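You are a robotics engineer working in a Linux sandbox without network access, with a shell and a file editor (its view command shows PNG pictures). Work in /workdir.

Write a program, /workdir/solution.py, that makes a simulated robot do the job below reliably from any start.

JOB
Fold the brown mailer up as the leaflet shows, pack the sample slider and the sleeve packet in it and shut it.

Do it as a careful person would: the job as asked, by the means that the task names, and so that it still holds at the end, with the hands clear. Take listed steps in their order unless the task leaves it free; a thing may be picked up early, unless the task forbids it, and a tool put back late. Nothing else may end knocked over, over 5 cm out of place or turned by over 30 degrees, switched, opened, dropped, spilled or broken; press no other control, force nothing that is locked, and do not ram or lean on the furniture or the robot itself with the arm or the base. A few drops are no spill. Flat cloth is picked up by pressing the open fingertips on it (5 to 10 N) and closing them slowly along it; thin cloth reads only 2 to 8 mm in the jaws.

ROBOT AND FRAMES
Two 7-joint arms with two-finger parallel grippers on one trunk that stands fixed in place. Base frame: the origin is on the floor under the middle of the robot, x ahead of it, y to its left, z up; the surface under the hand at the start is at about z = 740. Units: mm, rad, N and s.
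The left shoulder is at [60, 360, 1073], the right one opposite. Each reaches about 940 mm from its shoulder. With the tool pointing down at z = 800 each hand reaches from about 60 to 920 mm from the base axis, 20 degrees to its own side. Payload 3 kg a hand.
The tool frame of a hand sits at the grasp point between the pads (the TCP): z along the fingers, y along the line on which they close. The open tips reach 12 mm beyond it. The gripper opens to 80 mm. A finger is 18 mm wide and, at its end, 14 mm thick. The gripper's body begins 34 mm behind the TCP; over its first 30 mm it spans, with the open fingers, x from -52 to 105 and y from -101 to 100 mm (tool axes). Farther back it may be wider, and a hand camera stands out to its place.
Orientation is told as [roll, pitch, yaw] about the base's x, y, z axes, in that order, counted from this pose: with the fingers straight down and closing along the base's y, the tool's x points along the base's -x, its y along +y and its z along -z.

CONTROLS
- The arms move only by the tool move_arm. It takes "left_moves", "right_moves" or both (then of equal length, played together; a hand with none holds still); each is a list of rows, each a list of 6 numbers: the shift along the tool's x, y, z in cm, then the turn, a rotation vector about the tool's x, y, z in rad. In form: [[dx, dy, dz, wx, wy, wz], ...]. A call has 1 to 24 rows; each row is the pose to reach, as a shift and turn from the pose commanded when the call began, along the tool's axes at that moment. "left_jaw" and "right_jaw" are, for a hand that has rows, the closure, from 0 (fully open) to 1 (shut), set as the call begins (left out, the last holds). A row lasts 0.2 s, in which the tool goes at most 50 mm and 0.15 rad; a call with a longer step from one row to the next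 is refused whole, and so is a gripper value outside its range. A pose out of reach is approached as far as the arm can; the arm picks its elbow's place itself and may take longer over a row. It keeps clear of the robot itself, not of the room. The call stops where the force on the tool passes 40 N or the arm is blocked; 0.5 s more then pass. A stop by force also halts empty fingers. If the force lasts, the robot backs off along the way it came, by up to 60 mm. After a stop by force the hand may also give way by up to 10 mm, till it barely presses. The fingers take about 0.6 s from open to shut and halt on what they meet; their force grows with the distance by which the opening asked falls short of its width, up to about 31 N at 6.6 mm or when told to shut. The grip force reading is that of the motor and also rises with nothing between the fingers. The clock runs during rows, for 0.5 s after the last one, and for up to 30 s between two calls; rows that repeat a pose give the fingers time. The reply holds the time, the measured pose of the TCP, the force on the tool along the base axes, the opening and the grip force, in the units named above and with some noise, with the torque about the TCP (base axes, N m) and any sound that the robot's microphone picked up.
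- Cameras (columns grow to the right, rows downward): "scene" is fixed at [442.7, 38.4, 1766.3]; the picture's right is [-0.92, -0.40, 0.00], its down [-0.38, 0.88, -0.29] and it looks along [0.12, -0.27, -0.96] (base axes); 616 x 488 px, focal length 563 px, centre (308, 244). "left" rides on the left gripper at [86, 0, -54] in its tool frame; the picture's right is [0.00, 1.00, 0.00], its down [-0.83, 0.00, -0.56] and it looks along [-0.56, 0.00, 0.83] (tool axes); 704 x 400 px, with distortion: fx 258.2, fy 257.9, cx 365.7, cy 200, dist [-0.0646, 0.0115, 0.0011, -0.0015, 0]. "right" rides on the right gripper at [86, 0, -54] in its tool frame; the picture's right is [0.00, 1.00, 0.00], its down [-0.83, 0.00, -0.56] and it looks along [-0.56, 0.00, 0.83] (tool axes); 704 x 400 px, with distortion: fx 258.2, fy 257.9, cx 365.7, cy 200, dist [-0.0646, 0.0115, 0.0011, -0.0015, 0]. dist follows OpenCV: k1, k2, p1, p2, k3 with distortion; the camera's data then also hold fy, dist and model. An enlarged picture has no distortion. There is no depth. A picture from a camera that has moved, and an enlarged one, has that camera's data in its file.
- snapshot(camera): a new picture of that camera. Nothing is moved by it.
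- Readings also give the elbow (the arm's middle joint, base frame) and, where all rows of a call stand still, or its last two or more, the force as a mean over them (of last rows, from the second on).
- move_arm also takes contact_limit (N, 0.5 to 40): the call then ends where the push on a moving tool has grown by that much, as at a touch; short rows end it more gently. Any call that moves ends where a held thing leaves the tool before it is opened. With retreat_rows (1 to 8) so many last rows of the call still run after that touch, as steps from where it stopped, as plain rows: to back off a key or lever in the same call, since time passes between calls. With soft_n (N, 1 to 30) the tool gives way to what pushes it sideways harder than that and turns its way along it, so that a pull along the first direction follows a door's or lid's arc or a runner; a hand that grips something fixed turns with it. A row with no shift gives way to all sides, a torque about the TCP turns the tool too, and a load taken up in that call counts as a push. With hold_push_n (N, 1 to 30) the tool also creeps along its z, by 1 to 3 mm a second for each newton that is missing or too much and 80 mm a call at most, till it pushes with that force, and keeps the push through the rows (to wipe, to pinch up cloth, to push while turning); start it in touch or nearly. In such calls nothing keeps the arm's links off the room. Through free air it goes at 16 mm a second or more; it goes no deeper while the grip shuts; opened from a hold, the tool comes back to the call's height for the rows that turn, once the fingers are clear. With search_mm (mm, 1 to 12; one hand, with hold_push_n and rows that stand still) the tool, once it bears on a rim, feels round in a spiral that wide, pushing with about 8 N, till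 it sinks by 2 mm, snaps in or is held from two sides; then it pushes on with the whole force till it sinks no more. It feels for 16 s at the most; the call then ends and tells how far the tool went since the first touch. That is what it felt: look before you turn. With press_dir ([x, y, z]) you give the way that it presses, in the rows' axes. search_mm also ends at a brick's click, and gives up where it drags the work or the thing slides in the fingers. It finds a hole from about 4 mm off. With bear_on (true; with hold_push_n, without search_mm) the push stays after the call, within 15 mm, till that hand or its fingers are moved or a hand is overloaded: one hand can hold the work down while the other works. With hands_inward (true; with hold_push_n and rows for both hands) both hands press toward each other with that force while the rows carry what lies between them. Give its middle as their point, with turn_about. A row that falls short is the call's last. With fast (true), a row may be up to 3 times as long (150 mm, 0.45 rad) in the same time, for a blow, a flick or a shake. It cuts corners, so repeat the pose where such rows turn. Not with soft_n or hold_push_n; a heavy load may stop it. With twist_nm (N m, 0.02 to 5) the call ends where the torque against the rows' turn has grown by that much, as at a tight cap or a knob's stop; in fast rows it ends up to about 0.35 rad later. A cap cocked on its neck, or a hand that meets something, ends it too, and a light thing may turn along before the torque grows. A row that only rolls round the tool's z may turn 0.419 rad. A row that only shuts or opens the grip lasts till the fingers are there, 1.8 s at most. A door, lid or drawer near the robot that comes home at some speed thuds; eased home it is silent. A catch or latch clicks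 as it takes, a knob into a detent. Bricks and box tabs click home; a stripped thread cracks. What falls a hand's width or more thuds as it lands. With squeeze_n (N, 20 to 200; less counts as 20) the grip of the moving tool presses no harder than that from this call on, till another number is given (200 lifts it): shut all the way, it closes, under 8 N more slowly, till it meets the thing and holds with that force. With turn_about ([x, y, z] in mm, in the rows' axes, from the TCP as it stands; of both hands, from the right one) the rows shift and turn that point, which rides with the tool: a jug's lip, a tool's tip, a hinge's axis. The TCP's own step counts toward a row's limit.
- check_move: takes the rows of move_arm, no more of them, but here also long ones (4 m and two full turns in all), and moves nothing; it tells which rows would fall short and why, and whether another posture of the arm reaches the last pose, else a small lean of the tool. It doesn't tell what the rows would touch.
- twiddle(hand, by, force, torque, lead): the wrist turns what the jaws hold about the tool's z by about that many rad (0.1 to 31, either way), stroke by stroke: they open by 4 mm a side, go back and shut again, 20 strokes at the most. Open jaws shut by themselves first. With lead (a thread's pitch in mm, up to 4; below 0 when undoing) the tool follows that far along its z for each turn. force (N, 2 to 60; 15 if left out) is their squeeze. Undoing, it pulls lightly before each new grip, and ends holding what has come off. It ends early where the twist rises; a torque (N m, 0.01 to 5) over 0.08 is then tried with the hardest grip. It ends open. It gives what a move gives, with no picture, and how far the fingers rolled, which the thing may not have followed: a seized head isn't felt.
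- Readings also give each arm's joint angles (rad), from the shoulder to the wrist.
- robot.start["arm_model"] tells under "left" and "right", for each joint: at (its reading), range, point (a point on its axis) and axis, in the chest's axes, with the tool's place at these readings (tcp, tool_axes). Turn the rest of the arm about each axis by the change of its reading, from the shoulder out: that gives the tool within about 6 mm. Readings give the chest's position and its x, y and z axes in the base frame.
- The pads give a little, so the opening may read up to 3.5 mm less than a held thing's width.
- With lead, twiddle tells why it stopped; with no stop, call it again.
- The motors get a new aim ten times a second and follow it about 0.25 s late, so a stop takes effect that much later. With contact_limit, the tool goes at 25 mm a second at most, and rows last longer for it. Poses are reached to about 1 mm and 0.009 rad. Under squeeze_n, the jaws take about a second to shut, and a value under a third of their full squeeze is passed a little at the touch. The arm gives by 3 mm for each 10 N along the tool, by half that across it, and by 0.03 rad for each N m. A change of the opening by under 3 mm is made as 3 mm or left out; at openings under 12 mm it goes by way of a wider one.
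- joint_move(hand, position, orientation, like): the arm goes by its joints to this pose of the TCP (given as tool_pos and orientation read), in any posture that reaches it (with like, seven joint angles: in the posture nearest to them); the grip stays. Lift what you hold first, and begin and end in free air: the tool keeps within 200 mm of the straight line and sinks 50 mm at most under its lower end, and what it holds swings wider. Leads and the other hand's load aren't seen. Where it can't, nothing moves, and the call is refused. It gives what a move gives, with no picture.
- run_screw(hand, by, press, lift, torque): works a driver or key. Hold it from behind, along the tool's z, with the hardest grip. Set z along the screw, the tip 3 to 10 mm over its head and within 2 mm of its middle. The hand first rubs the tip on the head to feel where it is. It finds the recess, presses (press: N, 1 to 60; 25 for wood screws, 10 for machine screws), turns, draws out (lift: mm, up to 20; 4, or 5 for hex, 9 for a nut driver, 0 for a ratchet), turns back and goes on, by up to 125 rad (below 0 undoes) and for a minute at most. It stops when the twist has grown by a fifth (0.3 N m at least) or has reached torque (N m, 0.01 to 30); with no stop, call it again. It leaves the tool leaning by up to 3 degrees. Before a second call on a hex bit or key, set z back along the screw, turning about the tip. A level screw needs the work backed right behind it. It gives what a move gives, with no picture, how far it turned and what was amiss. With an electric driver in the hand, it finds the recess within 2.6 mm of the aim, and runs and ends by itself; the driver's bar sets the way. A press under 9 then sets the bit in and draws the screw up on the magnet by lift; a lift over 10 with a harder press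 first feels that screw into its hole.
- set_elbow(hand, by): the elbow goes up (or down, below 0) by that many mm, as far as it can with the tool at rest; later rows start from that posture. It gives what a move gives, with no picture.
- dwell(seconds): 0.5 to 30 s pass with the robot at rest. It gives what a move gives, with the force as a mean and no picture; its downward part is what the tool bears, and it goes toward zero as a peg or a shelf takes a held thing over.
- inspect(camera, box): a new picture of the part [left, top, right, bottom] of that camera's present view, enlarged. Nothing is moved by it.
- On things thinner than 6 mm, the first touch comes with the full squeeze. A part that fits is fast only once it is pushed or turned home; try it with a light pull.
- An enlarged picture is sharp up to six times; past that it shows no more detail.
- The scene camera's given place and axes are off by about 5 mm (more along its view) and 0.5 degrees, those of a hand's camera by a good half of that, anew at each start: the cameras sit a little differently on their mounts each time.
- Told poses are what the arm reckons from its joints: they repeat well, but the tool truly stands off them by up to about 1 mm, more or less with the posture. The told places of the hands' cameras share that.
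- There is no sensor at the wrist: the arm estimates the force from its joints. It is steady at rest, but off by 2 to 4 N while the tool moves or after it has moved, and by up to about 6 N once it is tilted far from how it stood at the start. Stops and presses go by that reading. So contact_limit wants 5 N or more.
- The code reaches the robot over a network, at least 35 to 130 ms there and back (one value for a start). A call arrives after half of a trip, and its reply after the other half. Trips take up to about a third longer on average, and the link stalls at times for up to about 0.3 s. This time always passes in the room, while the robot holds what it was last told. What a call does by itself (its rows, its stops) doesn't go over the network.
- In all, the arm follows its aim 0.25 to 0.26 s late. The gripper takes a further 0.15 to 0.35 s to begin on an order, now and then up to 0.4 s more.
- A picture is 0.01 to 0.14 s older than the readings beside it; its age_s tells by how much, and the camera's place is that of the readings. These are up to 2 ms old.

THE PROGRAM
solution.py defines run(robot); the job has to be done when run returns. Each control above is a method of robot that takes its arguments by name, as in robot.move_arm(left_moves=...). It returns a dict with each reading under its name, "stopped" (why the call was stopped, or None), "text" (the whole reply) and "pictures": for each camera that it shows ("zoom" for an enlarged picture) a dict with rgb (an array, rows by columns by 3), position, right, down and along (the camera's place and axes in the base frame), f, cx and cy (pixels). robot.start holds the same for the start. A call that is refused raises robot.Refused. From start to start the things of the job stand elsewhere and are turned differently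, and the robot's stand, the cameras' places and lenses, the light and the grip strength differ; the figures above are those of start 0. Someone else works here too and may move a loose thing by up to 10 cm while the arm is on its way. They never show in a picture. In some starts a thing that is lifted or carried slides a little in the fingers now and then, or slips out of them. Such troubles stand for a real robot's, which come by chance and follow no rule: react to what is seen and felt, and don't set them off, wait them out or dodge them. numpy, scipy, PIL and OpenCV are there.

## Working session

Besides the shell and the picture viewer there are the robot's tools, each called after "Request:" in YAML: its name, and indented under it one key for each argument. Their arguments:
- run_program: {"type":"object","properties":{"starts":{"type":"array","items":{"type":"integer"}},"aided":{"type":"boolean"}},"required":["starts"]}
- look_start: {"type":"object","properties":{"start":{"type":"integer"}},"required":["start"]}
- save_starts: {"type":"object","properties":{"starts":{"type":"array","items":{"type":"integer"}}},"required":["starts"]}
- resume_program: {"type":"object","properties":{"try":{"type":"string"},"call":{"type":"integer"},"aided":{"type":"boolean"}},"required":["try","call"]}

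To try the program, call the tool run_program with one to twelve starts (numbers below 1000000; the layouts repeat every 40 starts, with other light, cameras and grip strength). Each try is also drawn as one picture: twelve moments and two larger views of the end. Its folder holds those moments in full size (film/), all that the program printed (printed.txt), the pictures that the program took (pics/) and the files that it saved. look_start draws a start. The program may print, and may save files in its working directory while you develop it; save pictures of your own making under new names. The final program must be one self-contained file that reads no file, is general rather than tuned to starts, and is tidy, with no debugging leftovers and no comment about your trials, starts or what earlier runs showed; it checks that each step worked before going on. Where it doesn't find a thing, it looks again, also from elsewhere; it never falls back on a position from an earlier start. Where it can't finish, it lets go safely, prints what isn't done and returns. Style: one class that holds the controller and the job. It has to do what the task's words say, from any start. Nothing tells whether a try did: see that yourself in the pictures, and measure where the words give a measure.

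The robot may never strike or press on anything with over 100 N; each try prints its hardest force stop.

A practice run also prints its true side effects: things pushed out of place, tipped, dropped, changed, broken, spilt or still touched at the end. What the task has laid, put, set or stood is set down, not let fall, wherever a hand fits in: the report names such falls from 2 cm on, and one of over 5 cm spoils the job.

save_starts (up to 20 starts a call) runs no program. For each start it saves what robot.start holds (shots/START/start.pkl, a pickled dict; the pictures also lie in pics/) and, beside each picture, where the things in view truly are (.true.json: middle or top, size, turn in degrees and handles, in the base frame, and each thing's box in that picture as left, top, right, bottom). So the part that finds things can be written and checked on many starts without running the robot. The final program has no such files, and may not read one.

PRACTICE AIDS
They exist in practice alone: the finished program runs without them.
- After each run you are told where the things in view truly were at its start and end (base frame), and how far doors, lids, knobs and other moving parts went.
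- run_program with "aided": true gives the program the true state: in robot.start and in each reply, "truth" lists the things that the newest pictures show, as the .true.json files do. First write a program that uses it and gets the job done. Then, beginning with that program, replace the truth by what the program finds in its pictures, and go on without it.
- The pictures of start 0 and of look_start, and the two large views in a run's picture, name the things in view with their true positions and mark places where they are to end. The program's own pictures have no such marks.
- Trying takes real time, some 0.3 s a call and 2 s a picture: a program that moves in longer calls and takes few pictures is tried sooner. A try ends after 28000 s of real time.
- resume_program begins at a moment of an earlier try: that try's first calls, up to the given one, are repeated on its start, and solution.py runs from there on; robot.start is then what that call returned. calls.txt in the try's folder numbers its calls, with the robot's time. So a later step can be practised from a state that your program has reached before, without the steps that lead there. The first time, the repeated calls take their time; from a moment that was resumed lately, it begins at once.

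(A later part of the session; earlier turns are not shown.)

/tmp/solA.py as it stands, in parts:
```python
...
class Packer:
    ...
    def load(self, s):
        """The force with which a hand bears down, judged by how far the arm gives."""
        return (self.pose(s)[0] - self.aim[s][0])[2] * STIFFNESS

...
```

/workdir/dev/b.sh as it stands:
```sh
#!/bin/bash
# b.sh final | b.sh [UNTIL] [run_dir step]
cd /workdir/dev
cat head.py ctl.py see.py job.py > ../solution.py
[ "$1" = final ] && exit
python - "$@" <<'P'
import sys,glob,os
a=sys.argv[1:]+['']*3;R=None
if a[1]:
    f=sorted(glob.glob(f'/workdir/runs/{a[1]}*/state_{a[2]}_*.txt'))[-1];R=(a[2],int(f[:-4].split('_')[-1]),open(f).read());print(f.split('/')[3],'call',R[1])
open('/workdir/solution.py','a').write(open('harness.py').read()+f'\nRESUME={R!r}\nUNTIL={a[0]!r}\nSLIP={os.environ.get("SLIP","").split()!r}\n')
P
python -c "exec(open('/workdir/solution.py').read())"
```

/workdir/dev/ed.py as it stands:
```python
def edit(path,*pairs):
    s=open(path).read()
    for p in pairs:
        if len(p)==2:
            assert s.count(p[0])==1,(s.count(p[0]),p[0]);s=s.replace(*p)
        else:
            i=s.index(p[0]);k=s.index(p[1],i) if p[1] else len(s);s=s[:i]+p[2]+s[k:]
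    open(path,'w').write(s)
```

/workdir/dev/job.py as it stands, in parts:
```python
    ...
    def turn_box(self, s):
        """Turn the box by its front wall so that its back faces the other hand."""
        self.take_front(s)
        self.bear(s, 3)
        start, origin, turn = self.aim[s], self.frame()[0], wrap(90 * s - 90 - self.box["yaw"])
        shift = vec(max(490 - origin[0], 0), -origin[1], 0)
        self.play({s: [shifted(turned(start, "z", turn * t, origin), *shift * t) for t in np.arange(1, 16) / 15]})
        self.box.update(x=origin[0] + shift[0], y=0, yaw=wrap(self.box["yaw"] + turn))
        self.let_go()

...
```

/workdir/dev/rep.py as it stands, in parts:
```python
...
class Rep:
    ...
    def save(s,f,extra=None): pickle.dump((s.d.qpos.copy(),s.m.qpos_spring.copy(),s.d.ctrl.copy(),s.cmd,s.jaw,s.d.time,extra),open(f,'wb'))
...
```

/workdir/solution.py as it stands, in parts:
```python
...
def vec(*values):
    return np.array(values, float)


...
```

View /workdir/runs/093_start105/film.png

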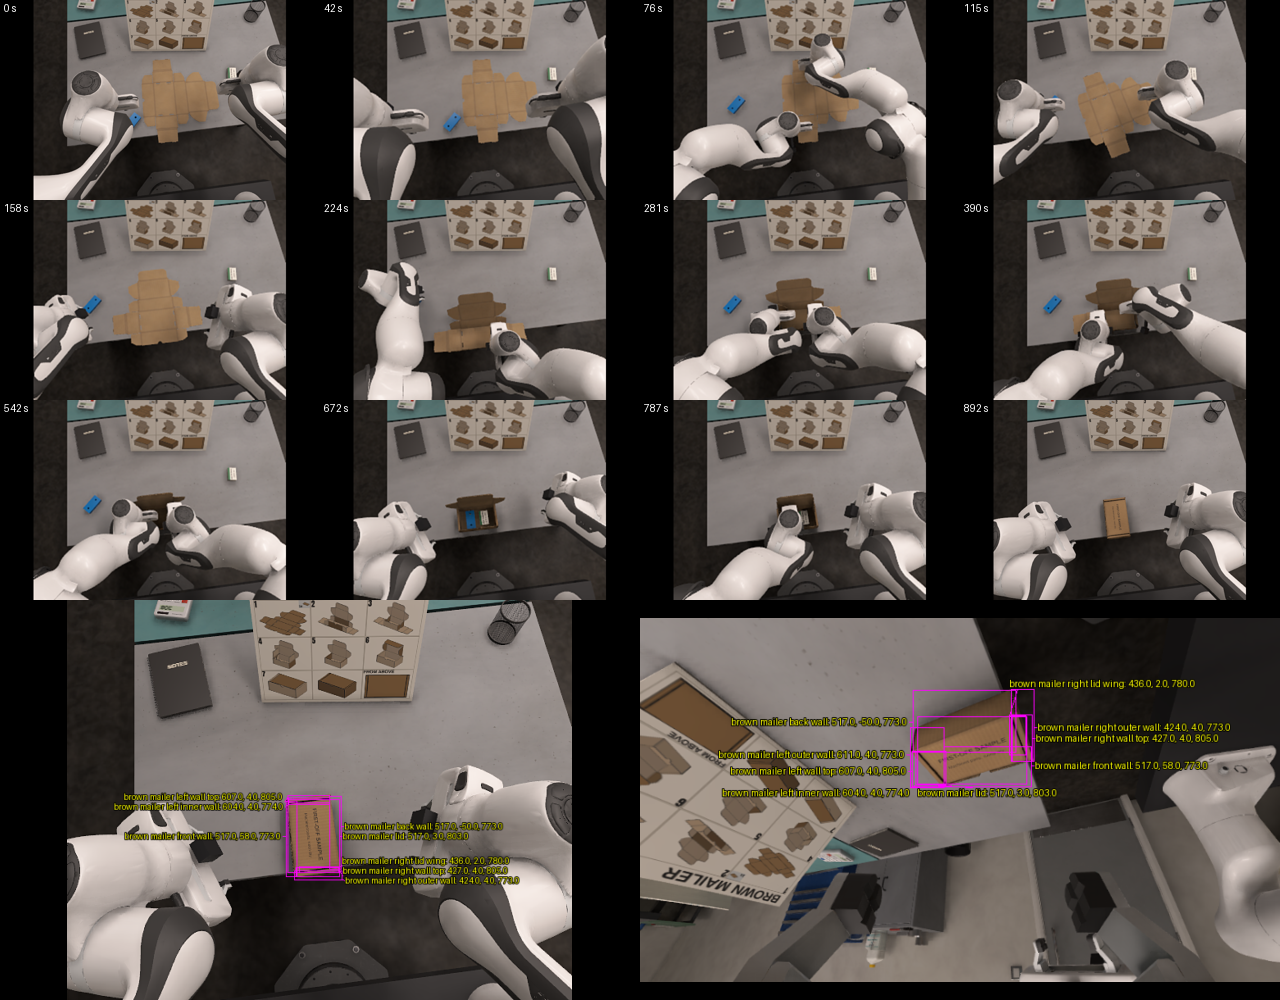

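```bash
cd /workdir/runs; ls 093_start105; ls 093_start105/pics | grep png | tail -16; ls 093_start105/film; for d in 093_*; do echo $d $(cat $d/printed.txt); done
```

```text
calls.txt
film
film.png
pics
printed.txt
solution.py
380_right.png
382_right.png
384_right.png
386_right.png
389_right.png
395_left.png
403_right.png
407_left.png
432_right.png
435_left.png
458_right.png
462_left.png
477_right.png
481_left.png
514_right.png
518_left.png
00_0s.png
01_42s.png
02_76s.png
03_115s.png
04_158s.png
05_224s.png
06_281s.png
07_390s.png
08_542s.png
09_672s.png
10_787s.png
11_892s.png
093_start100 The mailer is folded, packed and shut.
093_start101 The mailer is folded, packed and shut.
093_start102 The mailer is folded, packed and shut.
093_start103 The mailer is folded, packed and shut.
093_start104 The mailer is folded, packed and shut.
093_start105 The mailer is folded, packed and shut.
093_start106 The mailer is folded, packed and shut.
093_start107 The mailer is folded, packed and shut.
093_start108 The mailer is folded, packed and shut.
093_start109 The mailer is folded, packed and shut.
093_start110 The mailer is folded, packed and shut.
093_start111 The mailer is folded, packed and shut.
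```

```bash
cd /workdir/runs; cat > ../dev/mont.py <<'E'
import glob,sys,json,numpy as np
from PIL import Image,ImageDraw
ds=sorted(glob.glob(f'/workdir/runs/{sys.argv[1]}_*'));W,H=210,170
M=Image.new('RGB',(W*6,H*4))
def crop(f,p):
    j=json.load(open(f[:-4]+'.json'));d=np.array(p)-j['position'];z=d@j['along'];u,v=j['cx']+j['f']*(d@j['right'])/z,j['cy']+j['f']*(d@j['down'])/z
    return Image.open(f).convert('RGB').crop((int(u-105),int(v-85),int(u+105),int(v+85)))
for i,d in enumerate(ds):
    P=sorted(glob.glob(d+'/pics/*_left.png'),key=lambda f:int(f.split('/')[-1].split('_')[0]))
    for k,f in enumerate((P[-5],P[-1])):
        im=crop(f,(490,0,790));ImageDraw.Draw(im).text((3,3),d.split('_')[-1],fill='yellow');M.paste(im,((i%6)*W,((i//6)*2+k)*H))
M.save('/workdir/dev/mont.png')
E
python ../dev/mont.py 093
```

```text
(no output)
```

View /workdir/dev/mont.png

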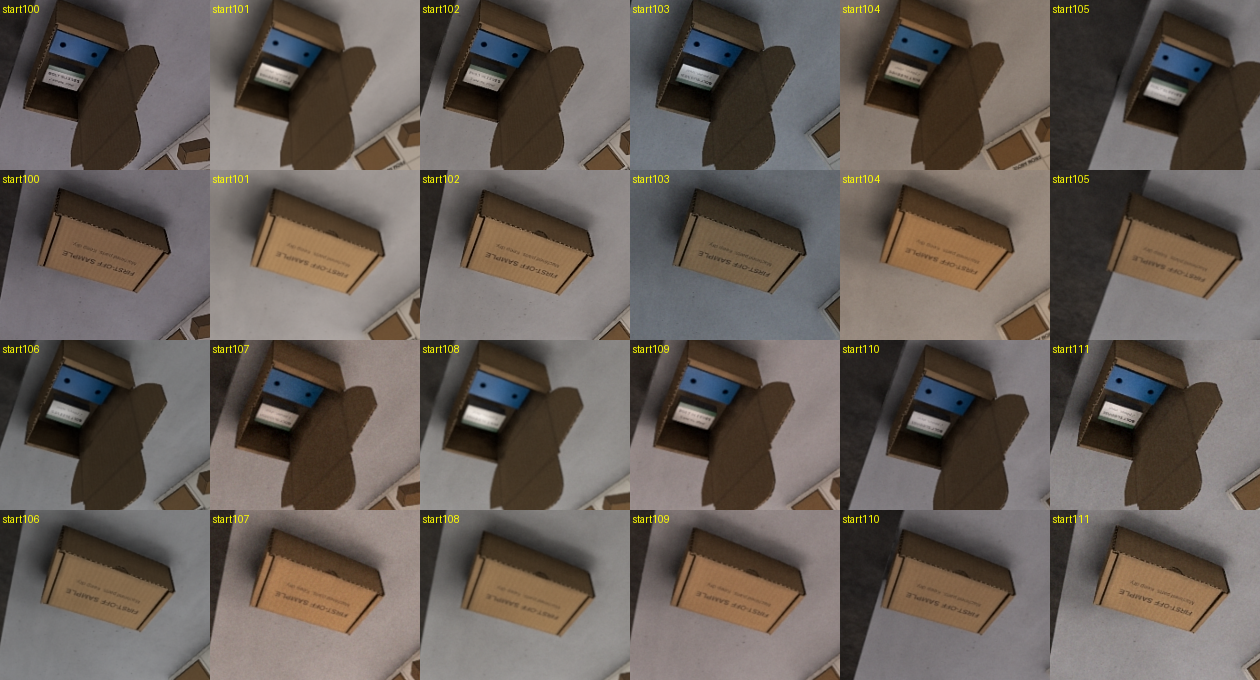

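```bash
cd /workdir/dev; python - <<'E'
from ed import edit
edit('job.py',
('''        """Turn the box by its front wall so that its back faces the other hand."""
''','''        """Turn the box by its front wall so that its back faces the other hand and all of it is on the table."""
'''),
('''        shift = vec(max(490 - origin[0], 0), -origin[1], 0)
''','''        shift = vec(max(490, self.edge + 110, origin[0]) - origin[0], -origin[1], 0)
'''))
E
./b.sh final; cd ..; python -c "import solution"; awk 'length>120' solution.py | wc -l
```

```text
0
```

Request:
run_program:
  starts: [117,118,124,126,129,132,135,136,137,139,145,150]

```text
start 117: the program ran to its end; ended at 808 s after 411 calls; force stops 0; side effects: none; picture: runs/094_start117/film.png
truly, at the start (base frame, mm): brown mailer middle [578.0, 25.0, 741.0], turned -78.0 degrees; sample slider middle [745.0, 424.0, 749.0], turned -116.0 degrees; brown mailer inside top [582.0, 26.0, 743.0], turned -78.0 degrees; sleeve packet middle [687.0, -331.0, 749.0], turned -147.0 degrees; brown mailer right inner wall middle [617.0, -165.0, 741.0], turned to 0.0 degrees (shut 90.0, open 0.0); brown mailer right wall top middle [610.0, -131.0, 741.0], turned to 0.0 degrees (shut 90.0, open 0.0); brown mailer right outer wall middle [603.0, -97.0, 741.0], turned to -0.0 degrees (shut 90.0, open 0.0); brown mailer right front ear middle [518.0, -103.0, 741.0], turned to -0.0 degrees (shut 90.0, open 0.0); brown mailer left inner wall middle [539.0, 216.0, 741.0], turned to 0.0 degrees (shut 90.0, open 0.0); brown mailer left wall top middle [546.0, 182.0, 741.0], turned to 0.0 degrees (shut 90.0, open 0.0); brown mailer right back ear middle [683.0, -69.0, 741.0], turned to 0.0 degrees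 (shut 90.0, open 0.0); brown mailer left back ear middle [638.0, 154.0, 741.0], turned to 0.0 degrees (shut 90.0, open 0.0); brown mailer left outer wall middle [553.0, 148.0, 741.0], turned to -0.0 degrees (shut 90.0, open 0.0); brown mailer left lid wing middle [723.0, 162.0, 741.0], turned to 0.0 degrees (shut 90.0, open 0.0); brown mailer left front ear middle [473.0, 120.0, 741.0], turned to -0.0 degrees (shut 90.0, open 0.0); brown mailer right lid wing middle [765.0, -44.0, 741.0], turned to 0.0 degrees (shut 90.0, open 0.0)
truly, at the end (base frame, mm): brown mailer right wall top middle [461.0, 2.0, 805.0], turned to 87.5 degrees (shut 90.0, open 0.0); brown mailer lid middle [551.0, 2.0, 803.0], turned to 90.9 degrees (shut 90.0, open 0.0); brown mailer front wall middle [551.0, 57.0, 773.0], turned to 89.4 degrees (shut 90.0, open 0.0); brown mailer tuck flap middle [551.0, 54.0, 773.0], turned to 88.7 degrees (shut 90.0, open 0.0); brown mailer back wall middle [551.0, -51.0, 773.0], turned to 91.0 degrees (shut 90.0, open 0.0); brown mailer right lid wing middle [469.0, 1.0, 780.0], turned to 89.0 degrees (shut 90.0, open 0.0); brown mailer right outer wall middle [458.0, 2.0, 773.0], turned to 89.6 degrees (shut 90.0, open 0.0); brown mailer left wall top middle [641.0, 3.0, 805.0], turned to 88.0 degrees (shut 90.0, open 0.0); brown mailer left inner wall middle [638.0, 3.0, 774.0], turned to 91.4 degrees (shut 90.0, open 0.0); brown mailer left outer wall middle [645.0, 3.0, 773.0], turned to 89.6 degrees (shut 90.0, open 0.0)
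truly, parts that move: brown mailer right inner wall turns from 90 (shut) to 0 (open) degrees: 0 at the start, 0 to 110.8 on the way, 91.8 at the end; brown mailer right wall top turns from 90 (shut) to 0 (open) degrees: 0 at the start, 0 to 89.5 on the way, 87.5 at the end; brown mailer right outer wall turns from 90 (shut) to 0 (open) degrees: -0 at the start, -2.5 to 90 on the way, 89.6 at the end; brown mailer right front ear turns from 90 (shut) to 0 (open) degrees: -0 at the start, -0 to 154.9 on the way, 89.5 at the end; brown mailer left inner wall turns from 90 (shut) to 0 (open) degrees: 0 at the start, 0 to 109 on the way, 91.4 at the end; brown mailer left wall top turns from 90 (shut) to 0 (open) degrees: 0 at the start, 0 to 99 on the way, 88 at the end; brown mailer right back ear turns from 90 (shut) to 0 (open) degrees: 0 at the start, -0.4 to 159.4 on the way, 89.5 at the end; brown mailer left back ear turns from 90 (shut) to 0 (open) degrees: 0 at the start, 0 to 160.1 on the way, 89.5 at the end
The mailer is folded, packed and shut.

start 118: the program ran to its end; ended at 920 s after 465 calls; force stops 0; side effects: none; picture: runs/094_start118/film.png
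truly, at the start (base frame, mm): brown mailer middle [619.0, 68.0, 741.0], turned 43.0 degrees; sample slider middle [654.0, 378.0, 749.0], turned 166.0 degrees; brown mailer inside top [616.0, 71.0, 743.0], turned 43.0 degrees; sleeve packet middle [777.0, -148.0, 749.0], turned -39.0 degrees; brown mailer right lid wing middle [579.0, 264.0, 741.0], turned to 0.0 degrees (shut 90.0, open 0.0); brown mailer left front ear middle [594.0, -71.0, 741.0], turned to -0.0 degrees (shut 90.0, open 0.0); brown mailer left inner wall middle [477.0, -65.0, 741.0], turned to 0.0 degrees (shut 90.0, open 0.0); brown mailer left wall top middle [502.0, -41.0, 741.0], turned to 0.0 degrees (shut 90.0, open 0.0); brown mailer left outer wall middle [528.0, -17.0, 741.0], turned to -0.0 degrees (shut 90.0, open 0.0); brown mailer right back ear middle [644.0, 207.0, 741.0], turned to 0.0 degrees (shut 90.0, open 0.0); brown mailer tuck flap middle [448.0, 250.0, 741.0], turned to -0.0 degrees (shut 90.0, open 0.0); brown mailer lid middle [503.0, 192.0, 741.0], turned to -0.0 degrees (shut 90.0, open 0.0); brown mailer front wall middle [677.0, 6.0, 741.0], turned to 0.0 degrees (shut 90.0, open 0.0); brown mailer back wall middle [560.0, 131.0, 741.0], turned to -0.0 degrees (shut 90.0, open 0.0); brown mailer left back ear middle [478.0, 52.0, 741.0], turned to 0.0 degrees (shut 90.0, open 0.0); brown mailer right wall top middle [735.0, 178.0, 741.0], turned to 0.0 degrees (shut 90.0, open 0.0)
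truly, at the end (base frame, mm): brown mailer right wall top middle [465.0, 4.0, 805.0], turned to 87.6 degrees (shut 90.0, open 0.0); brown mailer lid middle [556.0, 3.0, 802.0], turned to 91.5 degrees (shut 90.0, open 0.0); brown mailer front wall middle [556.0, 58.0, 773.0], turned to 89.5 degrees (shut 90.0, open 0.0); brown mailer tuck flap middle [556.0, 55.0, 772.0], turned to 88.1 degrees (shut 90.0, open 0.0); brown mailer back wall middle [555.0, -50.0, 773.0], turned to 90.9 degrees (shut 90.0, open 0.0); brown mailer right lid wing middle [474.0, 3.0, 779.0], turned to 90.0 degrees (shut 90.0, open 0.0); brown mailer right inner wall middle [469.0, 4.0, 774.0], turned to 91.8 degrees (shut 90.0, open 0.0); brown mailer right outer wall middle [462.0, 4.0, 773.0], turned to 89.6 degrees (shut 90.0, open 0.0); brown mailer left wall top middle [646.0, 4.0, 805.0], turned to 88.7 degrees (shut 90.0, open 0.0); brown mailer left inner wall middle [642.0, 4.0, 774.0], turned to 90.7 degrees (shut 90.0, open 0.0); brown mailer left outer wall middle [649.0, 4.0, 773.0], turned to 89.6 degrees (shut 90.0, open 0.0)
truly, parts that move: brown mailer right lid wing turns from 90 (shut) to 0 (open) degrees: 0 at the start, -1.4 to 157.4 on the way, 90 at the end; brown mailer left front ear turns from 90 (shut) to 0 (open) degrees: -0 at the start, -0 to 158.6 on the way, 89.5 at the end; brown mailer left inner wall turns from 90 (shut) to 0 (open) degrees: 0 at the start, 0 to 104.1 on the way, 90.7 at the end; brown mailer left wall top turns from 90 (shut) to 0 (open) degrees: 0 at the start, 0 to 98.9 on the way, 88.7 at the end; brown mailer left outer wall turns from 90 (shut) to 0 (open) degrees: -0 at the start, -0 to 90.4 on the way, 89.6 at the end; brown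 mailer right back ear turns from 90 (shut) to 0 (open) degrees: 0 at the start, -0.4 to 160.2 on the way, 89.5 at the end; brown mailer tuck flap turns from 90 (shut) to 0 (open) degrees: -0 at the start, -0 to 107 on the way, 88.1 at the end; brown mailer lid turns from 90 (shut) to 0 (open) degrees: -0 at the start, -4.9 to 91.5 on the way, 91.5 at the end
The mailer is folded, packed and shut.

start 124: the program ran to its end; ended at 842 s after 414 calls; force stops 0; side effects: none; picture: runs/094_start124/film.png
truly, at the start (base frame, mm): brown mailer middle [638.0, -115.0, 741.0], turned -117.0 degrees; sample slider middle [673.0, 302.0, 749.0], turned 160.0 degrees; brown mailer inside top [641.0, -117.0, 743.0], turned -117.0 degrees; sleeve packet middle [749.0, -396.0, 749.0], turned -71.0 degrees; brown mailer right inner wall middle [548.0, -287.0, 741.0], turned to 0.0 degrees (shut 90.0, open 0.0); brown mailer right wall top middle [564.0, -257.0, 741.0], turned to 0.0 degrees (shut 90.0, open 0.0); brown mailer right outer wall middle [580.0, -226.0, 741.0], turned to -0.0 degrees (shut 90.0, open 0.0); brown mailer right back ear middle [660.0, -255.0, 741.0], turned to 0.0 degrees (shut 90.0, open 0.0); brown mailer left inner wall middle [727.0, 57.0, 741.0], turned to 0.0 degrees (shut 90.0, open 0.0); brown mailer right front ear middle [511.0, -177.0, 741.0], turned to -0.0 degrees (shut 90.0, open 0.0); brown mailer left front ear middle [615.0, 25.0, 741.0], turned to -0.0 degrees (shut 90.0, open 0.0); brown mailer right lid wing middle [740.0, -286.0, 741.0], turned to 0.0 degrees (shut 90.0, open 0.0); brown mailer left wall top middle [711.0, 27.0, 741.0], turned to 0.0 degrees (shut 90.0, open 0.0); brown mailer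 left outer wall middle [695.0, -4.0, 741.0], turned to -0.0 degrees (shut 90.0, open 0.0); brown mailer back wall middle [714.0, -154.0, 741.0], turned to -0.0 degrees (shut 90.0, open 0.0); brown mailer left back ear middle [764.0, -53.0, 741.0], turned to 0.0 degrees (shut 90.0, open 0.0)
truly, at the end (base frame, mm): brown mailer right wall top middle [458.0, 5.0, 805.0], turned to 85.7 degrees (shut 90.0, open 0.0); brown mailer lid middle [548.0, 4.0, 803.0], turned to 91.0 degrees (shut 90.0, open 0.0); brown mailer front wall middle [548.0, 59.0, 773.0], turned to 89.4 degrees (shut 90.0, open 0.0); brown mailer tuck flap middle [548.0, 56.0, 773.0], turned to 88.6 degrees (shut 90.0, open 0.0); brown mailer back wall middle [548.0, -49.0, 773.0], turned to 91.0 degrees (shut 90.0, open 0.0); brown mailer right lid wing middle [467.0, 4.0, 780.0], turned to 91.6 degrees (shut 90.0, open 0.0); brown mailer right inner wall middle [462.0, 5.0, 774.0], turned to 93.6 degrees (shut 90.0, open 0.0); brown mailer right outer wall middle [455.0, 5.0, 773.0], turned to 89.6 degrees (shut 90.0, open 0.0); brown mailer left wall top middle [638.0, 4.0, 805.0], turned to 88.6 degrees (shut 90.0, open 0.0); brown mailer left inner wall middle [635.0, 4.0, 774.0], turned to 90.7 degrees (shut 90.0, open 0.0); brown mailer left outer wall middle [642.0, 4.0, 773.0], turned to 89.6 degrees (shut 90.0, open 0.0)
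truly, parts that move: brown mailer right inner wall turns from 90 (shut) to 0 (open) degrees: 0 at the start, 0 to 109.8 on the way, 93.6 at the end; brown mailer right wall top turns from 90 (shut) to 0 (open) degrees: 0 at the start, 0 to 98.8 on the way, 85.7 at the end; brown mailer right outer wall turns from 90 (shut) to 0 (open) degrees: -0 at the start, -2.5 to 90.4 on the way, 89.6 at the end; brown mailer right back ear turns from 90 (shut) to 0 (open) degrees: 0 at the start, -0.1 to 159.6 on the way, 89.5 at the end; brown mailer left inner wall turns from 90 (shut) to 0 (open) degrees: 0 at the start, 0 to 107.6 on the way, 90.7 at the end; brown mailer right front ear turns from 90 (shut) to 0 (open) degrees: -0 at the start, -0 to 155.8 on the way, 89.5 at the end; brown mailer left front ear turns from 90 (shut) to 0 (open) degrees: -0 at the start, -0 to 159.8 on the way, 89.5 at the end; brown mailer right lid wing turns from 90 (shut) to 0 (open) degrees: 0 at the start, -1.4 to 160.2 on the way, 91.6 at the end
The mailer is folded, packed and shut.

start 126: the program ran to its end; ended at 866 s after 455 calls; force stops 0; side effects: none; picture: runs/094_start126/film.png
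truly, at the start (base frame, mm): brown mailer middle [496.0, 14.0, 741.0], turned 90.0 degrees; sample slider middle [631.0, 370.0, 749.0], turned -123.0 degrees; brown mailer inside top [492.0, 14.0, 743.0], turned 90.0 degrees; sleeve packet middle [675.0, -159.0, 749.0], turned -146.0 degrees; brown mailer left front ear middle [580.0, -100.0, 741.0], turned to -0.0 degrees (shut 90.0, open 0.0); brown mailer right inner wall middle [496.0, 208.0, 741.0], turned to 0.0 degrees (shut 90.0, open 0.0); brown mailer right wall top middle [496.0, 174.0, 741.0], turned to 0.0 degrees (shut 90.0, open 0.0); leaflet middle [886.0, -97.0, 873.0], turned -101.0 degrees; brown mailer right outer wall middle [496.0, 139.0, 741.0], turned to -0.0 degrees (shut 90.0, open 0.0); brown mailer left wall top middle [496.0, -146.0, 741.0], turned to 0.0 degrees (shut 90.0, open 0.0); brown mailer left inner wall middle [496.0, -180.0, 741.0], turned to 0.0 degrees (shut 90.0, open 0.0); brown mailer left outer wall middle [496.0, -111.0, 741.0], turned to -0.0 degrees (shut 90.0, open 0.0); brown mailer right back ear middle [412.0, 128.0, 741.0], turned to -0.0 degrees (shut 90.0, open 0.0); brown mailer right front ear middle [580.0, 128.0, 741.0], turned to -0.0 degrees (shut 90.0, open 0.0); brown mailer front wall middle [581.0, 14.0, 741.0], turned to 0.0 degrees (shut 90.0, open 0.0); brown mailer right lid wing middle [326.0, 119.0, 741.0], turned to 0.0 degrees (shut 90.0, open 0.0)
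truly, at the end (base frame, mm): brown mailer right wall top middle [399.0, 4.0, 805.0], turned to 88.5 degrees (shut 90.0, open 0.0); brown mailer lid middle [490.0, 3.0, 803.0], turned to 91.1 degrees (shut 90.0, open 0.0); brown mailer front wall middle [490.0, 58.0, 773.0], turned to 89.6 degrees (shut 90.0, open 0.0); brown mailer tuck flap middle [490.0, 55.0, 773.0], turned to 88.5 degrees (shut 90.0, open 0.0); brown mailer back wall middle [490.0, -50.0, 773.0], turned to 90.8 degrees (shut 90.0, open 0.0); brown mailer right lid wing middle [408.0, 2.0, 780.0], turned to 90.5 degrees (shut 90.0, open 0.0); brown mailer right outer wall middle [396.0, 4.0, 773.0], turned to 89.6 degrees (shut 90.0, open 0.0); brown mailer left wall top middle [580.0, 4.0, 805.0], turned to 88.8 degrees (shut 90.0, open 0.0); brown mailer left inner wall middle [576.0, 4.0, 774.0], turned to 90.5 degrees (shut 90.0, open 0.0); brown mailer left outer wall middle [583.0, 4.0, 773.0], turned to 89.6 degrees (shut 90.0, open 0.0)
truly, parts that move: brown mailer left front ear turns from 90 (shut) to 0 (open) degrees: -0 at the start, -0 to 159.3 on the way, 89.5 at the end; brown mailer right inner wall turns from 90 (shut) to 0 (open) degrees: 0 at the start, 0 to 110.2 on the way, 90.9 at the end; brown mailer right wall top turns from 90 (shut) to 0 (open) degrees: 0 at the start, 0 to 98.9 on the way, 88.5 at the end; brown mailer right outer wall turns from 90 (shut) to 0 (open) degrees: -0 at the start, -2.5 to 90.4 on the way, 89.6 at the end; brown mailer left wall top turns from 90 (shut) to 0 (open) degrees: 0 at the start, 0 to 99.3 on the way, 88.8 at the end; brown mailer left inner wall turns from 90 (shut) to 0 (open) degrees: 0 at the start, 0 to 107.3 on the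 way, 90.5 at the end; brown mailer left outer wall turns from 90 (shut) to 0 (open) degrees: -0 at the start, -0.1 to 90.4 on the way, 89.6 at the end; brown mailer right back ear turns from 90 (shut) to 0 (open) degrees: -0 at the start, -0.5 to 159.6 on the way, 89.5 at the end
The mailer is folded, packed and shut.

start 129: the program ran to its end; ended at 863 s after 422 calls; force stops 0; side effects: none; picture: runs/094_start129/film.png
truly, at the start (base frame, mm): brown mailer middle [523.0, -105.0, 741.0], turned -82.0 degrees; sample slider middle [735.0, 148.0, 749.0], turned -121.0 degrees; brown mailer inside top [527.0, -104.0, 743.0], turned -82.0 degrees; sleeve packet middle [730.0, -462.0, 749.0], turned 44.0 degrees
truly, at the end (base frame, mm): brown mailer right wall top middle [412.0, 3.0, 805.0], turned to 88.7 degrees (shut 90.0, open 0.0); brown mailer lid middle [502.0, 3.0, 803.0], turned to 91.0 degrees (shut 90.0, open 0.0); brown mailer front wall middle [502.0, 57.0, 773.0], turned to 89.5 degrees (shut 90.0, open 0.0); brown mailer tuck flap middle [502.0, 54.0, 773.0], turned to 88.6 degrees (shut 90.0, open 0.0); brown mailer back wall middle [503.0, -50.0, 773.0], turned to 90.9 degrees (shut 90.0, open 0.0); brown mailer right lid wing middle [420.0, 1.0, 780.0], turned to 89.0 degrees (shut 90.0, open 0.0); brown mailer right outer wall middle [409.0, 3.0, 773.0], turned to 89.6 degrees (shut 90.0, open 0.0); brown mailer left wall top middle [593.0, 4.0, 805.0], turned to 88.7 degrees (shut 90.0, open 0.0); brown mailer left inner wall middle [589.0, 4.0, 774.0], turned to 90.7 degrees (shut 90.0, open 0.0); brown mailer left outer wall middle [596.0, 4.0, 773.0], turned to 89.6 degrees (shut 90.0, open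 0.0)
truly, parts that move: brown mailer back wall turns from 90 (shut) to 0 (open) degrees: -0 at the start, -0 to 137.6 on the way, 90.9 at the end; brown mailer lid turns from 90 (shut) to 0 (open) degrees: -0 at the start, -3.9 to 91 on the way, 91 at the end; brown mailer right back ear turns from 90 (shut) to 0 (open) degrees: 0 at the start, -0.4 to 159.5 on the way, 89.5 at the end; brown mailer left back ear turns from 90 (shut) to 0 (open) degrees: 0 at the start, 0 to 159.6 on the way, 89.5 at the end; brown mailer right outer wall turns from 90 (shut) to 0 (open) degrees: -0 at the start, -2.3 to 90.3 on the way, 89.6 at the end; brown mailer left outer wall turns from 90 (shut) to 0 (open) degrees: -0 at the start, -0 to 90.4 on the way, 89.6 at the end; brown mailer front wall turns from 90 (shut) to 0 (open) degrees: 0 at the start, -3.3 to 96.2 on the way, 89.5 at the end; brown mailer right lid wing turns from 90 (shut) to 0 (open) degrees: 0 at the start, -1.3 to 157.8 on the way, 89 at the end
The mailer is folded, packed and shut.

start 132: the program ran to its end; ended at 874 s after 468 calls; force stops 0; side effects: none; picture: runs/094_start132/film.png
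truly, at the start (base frame, mm): brown mailer middle [583.0, 60.0, 741.0], turned 70.0 degrees; sample slider middle [728.0, 445.0, 749.0], turned 144.0 degrees; brown mailer inside top [579.0, 61.0, 743.0], turned 70.0 degrees; sleeve packet middle [585.0, -235.0, 749.0], turned -30.0 degrees; brown mailer right inner wall middle [648.0, 243.0, 741.0], turned to 0.0 degrees (shut 90.0, open 0.0); brown mailer right wall top middle [637.0, 211.0, 741.0], turned to 0.0 degrees (shut 90.0, open 0.0); brown mailer right back ear middle [542.0, 195.0, 741.0], turned to 0.0 degrees (shut 90.0, open 0.0); brown mailer left inner wall middle [518.0, -123.0, 741.0], turned to 0.0 degrees (shut 90.0, open 0.0); brown mailer right outer wall middle [625.0, 178.0, 741.0], turned to -0.0 degrees (shut 90.0, open 0.0); brown mailer left wall top middle [530.0, -91.0, 741.0], turned to 0.0 degrees (shut 90.0, open 0.0); brown mailer left outer wall middle [541.0, -58.0, 741.0], turned to -0.0 degrees (shut 90.0, open 0.0); brown mailer right lid wing middle [458.0, 216.0, 741.0], turned to 0.0 degrees (shut 90.0, open 0.0); brown mailer left front ear middle [624.0, -75.0, 741.0], turned to -0.0 degrees (shut 90.0, open 0.0); brown mailer left back ear middle [466.0, -19.0, 741.0], turned to 0.0 degrees (shut 90.0, open 0.0); brown mailer right front ear middle [700.0, 139.0, 741.0], turned to -0.0 degrees (shut 90.0, open 0.0); brown mailer back wall middle [502.0, 88.0, 741.0], turned to -0.0 degrees (shut 90.0, open 0.0)
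truly, at the end (base frame, mm): brown mailer right wall top middle [411.0, 2.0, 805.0], turned to 88.1 degrees (shut 90.0, open 0.0); brown mailer lid middle [501.0, 2.0, 803.0], turned to 90.6 degrees (shut 90.0, open 0.0); brown mailer front wall middle [501.0, 57.0, 773.0], turned to 89.5 degrees (shut 90.0, open 0.0); brown mailer tuck flap middle [501.0, 54.0, 774.0], turned to 89.0 degrees (shut 90.0, open 0.0); brown mailer back wall middle [501.0, -51.0, 773.0], turned to 90.9 degrees (shut 90.0, open 0.0); brown mailer right lid wing middle [419.0, 1.0, 780.0], turned to 90.8 degrees (shut 90.0, open 0.0); brown mailer right inner wall middle [414.0, 2.0, 774.0], turned to 91.2 degrees (shut 90.0, open 0.0); brown mailer right outer wall middle [407.0, 2.0, 773.0], turned to 89.6 degrees (shut 90.0, open 0.0); brown mailer left wall top middle [591.0, 3.0, 805.0], turned to 88.8 degrees (shut 90.0, open 0.0); brown mailer left inner wall middle [587.0, 3.0, 774.0], turned to 90.5 degrees (shut 90.0, open 0.0); brown mailer left outer wall middle [594.0, 3.0, 773.0], turned to 89.6 degrees (shut 90.0, open 0.0)
truly, parts that move: brown mailer right inner wall turns from 90 (shut) to 0 (open) degrees: 0 at the start, 0 to 110.3 on the way, 91.2 at the end; brown mailer right wall top turns from 90 (shut) to 0 (open) degrees: 0 at the start, 0 to 98.7 on the way, 88.1 at the end; brown mailer right back ear turns from 90 (shut) to 0 (open) degrees: 0 at the start, -0.2 to 159.4 on the way, 89.5 at the end; brown mailer left inner wall turns from 90 (shut) to 0 (open) degrees: 0 at the start, 0 to 107.8 on the way, 90.5 at the end; brown mailer right outer wall turns from 90 (shut) to 0 (open) degrees: -0 at the start, -2.7 to 90.4 on the way, 89.6 at the end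; brown mailer left wall top turns from 90 (shut) to 0 (open) degrees: 0 at the start, 0 to 98.4 on the way, 88.8 at the end; brown mailer left outer wall turns from 90 (shut) to 0 (open) degrees: -0 at the start, -0.1 to 90.2 on the way, 89.6 at the end; brown mailer right lid wing turns from 90 (shut) to 0 (open) degrees: 0 at the start, -1.3 to 159 on the way, 90.8 at the end
The mailer is folded, packed and shut.

start 135: the program ran to its end; ended at 828 s after 414 calls; force stops 1, the hardest at 40 N; side effects: none; picture: runs/094_start135/film.png
truly, at the start (base frame, mm): brown mailer middle [573.0, -17.0, 741.0], turned -125.0 degrees; sample slider middle [719.0, 275.0, 749.0], turned 156.0 degrees; brown mailer inside top [577.0, -19.0, 743.0], turned -125.0 degrees; sleeve packet middle [538.0, -444.0, 749.0], turned 171.0 degrees; brown mailer right back ear middle [576.0, -158.0, 741.0], turned to 0.0 degrees (shut 90.0, open 0.0); brown mailer right inner wall middle [461.0, -175.0, 741.0], turned to 0.0 degrees (shut 90.0, open 0.0); brown mailer right wall top middle [481.0, -147.0, 741.0], turned to 0.0 degrees (shut 90.0, open 0.0); brown mailer right lid wing middle [651.0, -200.0, 741.0], turned to 0.0 degrees (shut 90.0, open 0.0); brown mailer right outer wall middle [501.0, -119.0, 741.0], turned to -0.0 degrees (shut 90.0, open 0.0); brown mailer right front ear middle [439.0, -61.0, 741.0], turned to -0.0 degrees (shut 90.0, open 0.0); brown mailer back wall middle [643.0, -66.0, 741.0], turned to -0.0 degrees (shut 90.0, open 0.0); brown mailer left front ear middle [570.0, 125.0, 741.0], turned to -0.0 degrees (shut 90.0, open 0.0); brown mailer lid middle [712.0, -115.0, 741.0], turned to -0.0 degrees (shut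 90.0, open 0.0); brown mailer left inner wall middle [685.0, 142.0, 741.0], turned to 0.0 degrees (shut 90.0, open 0.0); brown mailer left wall top middle [666.0, 114.0, 741.0], turned to 0.0 degrees (shut 90.0, open 0.0); brown mailer left outer wall middle [645.0, 85.0, 741.0], turned to -0.0 degrees (shut 90.0, open 0.0)
truly, at the end (base frame, mm): brown mailer right wall top middle [463.0, 4.0, 805.0], turned to 88.1 degrees (shut 90.0, open 0.0); brown mailer lid middle [553.0, 3.0, 802.0], turned to 91.5 degrees (shut 90.0, open 0.0); brown mailer front wall middle [553.0, 58.0, 773.0], turned to 89.5 degrees (shut 90.0, open 0.0); brown mailer tuck flap middle [553.0, 55.0, 772.0], turned to 88.1 degrees (shut 90.0, open 0.0); brown mailer back wall middle [553.0, -49.0, 773.0], turned to 90.9 degrees (shut 90.0, open 0.0); brown mailer right lid wing middle [472.0, 3.0, 779.0], turned to 90.6 degrees (shut 90.0, open 0.0); brown mailer right outer wall middle [460.0, 4.0, 773.0], turned to 89.6 degrees (shut 90.0, open 0.0); brown mailer left wall top middle [644.0, 4.0, 805.0], turned to 88.6 degrees (shut 90.0, open 0.0); brown mailer left inner wall middle [640.0, 4.0, 774.0], turned to 90.7 degrees (shut 90.0, open 0.0); brown mailer left outer wall middle [647.0, 4.0, 773.0], turned to 89.6 degrees (shut 90.0, open 0.0)
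truly, parts that move: brown mailer right back ear turns from 90 (shut) to 0 (open) degrees: 0 at the start, -0.7 to 161 on the way, 89.5 at the end; brown mailer right inner wall turns from 90 (shut) to 0 (open) degrees: 0 at the start, 0 to 111.5 on the way, 91.2 at the end; brown mailer right wall top turns from 90 (shut) to 0 (open) degrees: 0 at the start, 0 to 98.6 on the way, 88.1 at the end; brown mailer right lid wing turns from 90 (shut) to 0 (open) degrees: 0 at the start, -1.3 to 158.5 on the way, 90.6 at the end; brown mailer right outer wall turns from 90 (shut) to 0 (open) degrees: -0 at the start, -2.7 to 90.4 on the way, 89.6 at the end; brown mailer right front ear turns from 90 (shut) to 0 (open) degrees: -0 at the start, -0 to 154.5 on the way, 89.5 at the end; brown mailer back wall turns from 90 (shut) to 0 (open) degrees: -0 at the start, -0.5 to 138.2 on the way, 90.9 at the end; brown mailer left front ear turns from 90 (shut) to 0 (open) degrees: -0 at the start, -0 to 158.4 on the way, 89.5 at the end
The mailer is folded, packed and shut.

start 136: the program ran to its end; ended at 875 s after 462 calls; force stops 0; side effects: none; picture: runs/094_start136/film.png
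truly, at the start (base frame, mm): brown mailer middle [677.0, 22.0, 741.0], turned 56.0 degrees; sample slider middle [838.0, 354.0, 749.0], turned -69.0 degrees; brown mailer inside top [674.0, 24.0, 743.0], turned 56.0 degrees; sleeve packet middle [606.0, -300.0, 749.0], turned -42.0 degrees; brown mailer left inner wall middle [569.0, -139.0, 741.0], turned to 0.0 degrees (shut 90.0, open 0.0); brown mailer left wall top middle [588.0, -111.0, 741.0], turned to 0.0 degrees (shut 90.0, open 0.0); brown mailer left outer wall middle [608.0, -82.0, 741.0], turned to -0.0 degrees (shut 90.0, open 0.0); brown mailer left back ear middle [544.0, -26.0, 741.0], turned to 0.0 degrees (shut 90.0, open 0.0); brown mailer left front ear middle [684.0, -119.0, 741.0], turned to -0.0 degrees (shut 90.0, open 0.0); brown mailer left lid wing middle [478.0, 29.0, 741.0], turned to 0.0 degrees (shut 90.0, open 0.0); brown mailer back wall middle [606.0, 70.0, 741.0], turned to -0.0 degrees (shut 90.0, open 0.0); brown mailer front wall middle [748.0, -25.0, 741.0], turned to 0.0 degrees (shut 90.0, open 0.0); brown mailer lid middle [536.0, 116.0, 741.0], turned to -0.0 degrees (shut 90.0, open 0.0)
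truly, at the end (base frame, mm): brown mailer right wall top middle [509.0, 3.0, 805.0], turned to 86.9 degrees (shut 90.0, open 0.0); brown mailer lid middle [600.0, 3.0, 803.0], turned to 90.6 degrees (shut 90.0, open 0.0); brown mailer front wall middle [599.0, 58.0, 773.0], turned to 89.4 degrees (shut 90.0, open 0.0); brown mailer tuck flap middle [599.0, 55.0, 774.0], turned to 89.0 degrees (shut 90.0, open 0.0); brown mailer back wall middle [600.0, -50.0, 773.0], turned to 91.0 degrees (shut 90.0, open 0.0); brown mailer right lid wing middle [518.0, 2.0, 780.0], turned to 90.8 degrees (shut 90.0, open 0.0); brown mailer right outer wall middle [506.0, 3.0, 773.0], turned to 89.6 degrees (shut 90.0, open 0.0); brown mailer left wall top middle [690.0, 4.0, 805.0], turned to 88.5 degrees (shut 90.0, open 0.0); brown mailer left inner wall middle [686.0, 4.0, 774.0], turned to 90.8 degrees (shut 90.0, open 0.0); brown mailer left outer wall middle [693.0, 4.0, 773.0], turned to 89.6 degrees (shut 90.0, open 0.0)
truly, parts that move: brown mailer left inner wall turns from 90 (shut) to 0 (open) degrees: 0 at the start, -0.8 to 108.3 on the way, 90.8 at the end; brown mailer left wall top turns from 90 (shut) to 0 (open) degrees: 0 at the start, -1.1 to 99.3 on the way, 88.5 at the end; brown mailer left outer wall turns from 90 (shut) to 0 (open) degrees: -0 at the start, -0.4 to 90.4 on the way, 89.6 at the end; brown mailer left back ear turns from 90 (shut) to 0 (open) degrees: 0 at the start, 0 to 158.7 on the way, 89.5 at the end; brown mailer left front ear turns from 90 (shut) to 0 (open) degrees: -0 at the start, -0 to 159.4 on the way, 89.5 at the end; brown mailer left lid wing turns from 90 (shut) to 0 (open) degrees: 0 at the start, 0 to 161.4 on the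 way, 91.4 at the end; brown mailer back wall turns from 90 (shut) to 0 (open) degrees: -0 at the start, -0.2 to 137.5 on the way, 91 at the end; brown mailer front wall turns from 90 (shut) to 0 (open) degrees: 0 at the start, -2.1 to 91.8 on the way, 89.4 at the end
The mailer is folded, packed and shut.

start 137: the program ran to its end; ended at 844 s after 414 calls; force stops 0; side effects: none; picture: runs/094_start137/film.png
truly, at the start (base frame, mm): brown mailer middle [541.0, 49.0, 741.0], turned -121.0 degrees; sample slider middle [752.0, 159.0, 749.0], turned 124.0 degrees; brown mailer inside top [544.0, 47.0, 743.0], turned -121.0 degrees; sleeve packet middle [688.0, -312.0, 749.0], turned 154.0 degrees; brown mailer left front ear middle [527.0, 189.0, 741.0], turned to -0.0 degrees (shut 90.0, open 0.0); brown mailer left outer wall middle [605.0, 156.0, 741.0], turned to -0.0 degrees (shut 90.0, open 0.0); brown mailer left wall top middle [622.0, 186.0, 741.0], turned to 0.0 degrees (shut 90.0, open 0.0); brown mailer right inner wall middle [441.0, -118.0, 741.0], turned to 0.0 degrees (shut 90.0, open 0.0); brown mailer front wall middle [467.0, 92.0, 741.0], turned to 0.0 degrees (shut 90.0, open 0.0); brown mailer left inner wall middle [640.0, 215.0, 741.0], turned to 0.0 degrees (shut 90.0, open 0.0); brown mailer right wall top middle [459.0, -89.0, 741.0], turned to 0.0 degrees (shut 90.0, open 0.0); brown mailer left back ear middle [671.0, 103.0, 741.0], turned to 0.0 degrees (shut 90.0, open 0.0); brown mailer right back ear middle [555.0, -92.0, 741.0], turned to 0.0 degrees (shut 90.0, open 0.0); brown mailer right outer wall middle [477.0, -59.0, 741.0], turned to -0.0 degrees (shut 90.0, open 0.0); brown mailer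 back wall middle [614.0, 5.0, 741.0], turned to -0.0 degrees (shut 90.0, open 0.0); brown mailer right lid wing middle [632.0, -129.0, 741.0], turned to 0.0 degrees (shut 90.0, open 0.0)
truly, at the end (base frame, mm): brown mailer right wall top middle [411.0, 4.0, 805.0], turned to 88.3 degrees (shut 90.0, open 0.0); brown mailer lid middle [501.0, 3.0, 802.0], turned to 91.4 degrees (shut 90.0, open 0.0); brown mailer front wall middle [501.0, 58.0, 773.0], turned to 89.5 degrees (shut 90.0, open 0.0); brown mailer tuck flap middle [501.0, 55.0, 772.0], turned to 88.2 degrees (shut 90.0, open 0.0); brown mailer back wall middle [501.0, -50.0, 773.0], turned to 90.8 degrees (shut 90.0, open 0.0); brown mailer right lid wing middle [419.0, 2.0, 779.0], turned to 90.0 degrees (shut 90.0, open 0.0); brown mailer right inner wall middle [415.0, 4.0, 774.0], turned to 91.1 degrees (shut 90.0, open 0.0); brown mailer right outer wall middle [408.0, 4.0, 773.0], turned to 89.6 degrees (shut 90.0, open 0.0); brown mailer left wall top middle [591.0, 4.0, 805.0], turned to 88.7 degrees (shut 90.0, open 0.0); brown mailer left inner wall middle [588.0, 4.0, 774.0], turned to 90.6 degrees (shut 90.0, open 0.0); brown mailer left outer wall middle [595.0, 4.0, 773.0], turned to 89.6 degrees (shut 90.0, open 0.0)
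truly, parts that move: brown mailer left front ear turns from 90 (shut) to 0 (open) degrees: -0 at the start, -0 to 158.1 on the way, 89.5 at the end; brown mailer left outer wall turns from 90 (shut) to 0 (open) degrees: -0 at the start, -0 to 90.4 on the way, 89.6 at the end; brown mailer left wall top turns from 90 (shut) to 0 (open) degrees: 0 at the start, 0 to 99.3 on the way, 88.7 at the end; brown mailer right inner wall turns from 90 (shut) to 0 (open) degrees: 0 at the start, 0 to 111.8 on the way, 91.1 at the end; brown mailer front wall turns from 90 (shut) to 0 (open) degrees: 0 at the start, -3.6 to 98.3 on the way, 89.5 at the end; brown mailer left inner wall turns from 90 (shut) to 0 (open) degrees: 0 at the start, 0 to 107.6 on the way, 90.6 at the end; brown mailer right wall top turns from 90 (shut) to 0 (open) degrees: 0 at the start, 0 to 98.9 on the way, 88.3 at the end; brown mailer left back ear turns from 90 (shut) to 0 (open) degrees: 0 at the start, 0 to 160.6 on the way, 89.5 at the end
The mailer is folded, packed and shut.

start 139: the program ran to its end; ended at 811 s after 414 calls; force stops 0; side effects: none; picture: runs/094_start139/film.png
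truly, at the start (base frame, mm): brown mailer middle [501.0, -9.0, 741.0], turned -66.0 degrees; sample slider middle [704.0, 226.0, 749.0], turned -17.0 degrees; brown mailer inside top [505.0, -7.0, 743.0], turned -66.0 degrees; sleeve packet middle [563.0, -328.0, 749.0], turned -31.0 degrees; brown mailer left lid wing middle [615.0, 156.0, 741.0], turned to 0.0 degrees (shut 90.0, open 0.0); brown mailer tuck flap middle [730.0, 91.0, 741.0], turned to -0.0 degrees (shut 90.0, open 0.0); brown mailer lid middle [656.0, 59.0, 741.0], turned to -0.0 degrees (shut 90.0, open 0.0); brown mailer left back ear middle [533.0, 129.0, 741.0], turned to 0.0 degrees (shut 90.0, open 0.0); brown mailer right inner wall middle [578.0, -187.0, 741.0], turned to 0.0 degrees (shut 90.0, open 0.0); brown mailer right wall top middle [565.0, -155.0, 741.0], turned to 0.0 degrees (shut 90.0, open 0.0); brown mailer back wall middle [580.0, 26.0, 741.0], turned to -0.0 degrees (shut 90.0, open 0.0); brown mailer right front ear middle [469.0, -146.0, 741.0], turned to -0.0 degrees (shut 90.0, open 0.0); brown mailer right outer wall middle [551.0, -123.0, 741.0], turned to -0.0 degrees (shut 90.0, open 0.0); brown mailer right lid wing middle [698.0, -37.0, 741.0], turned to 0.0 degrees (shut 90.0, open 0.0); leaflet middle [951.0, 68.0, 873.0], turned -91.0 degrees; brown mailer left outer wall middle [451.0, 106.0, 741.0], turned to -0.0 degrees (shut 90.0, open 0.0)
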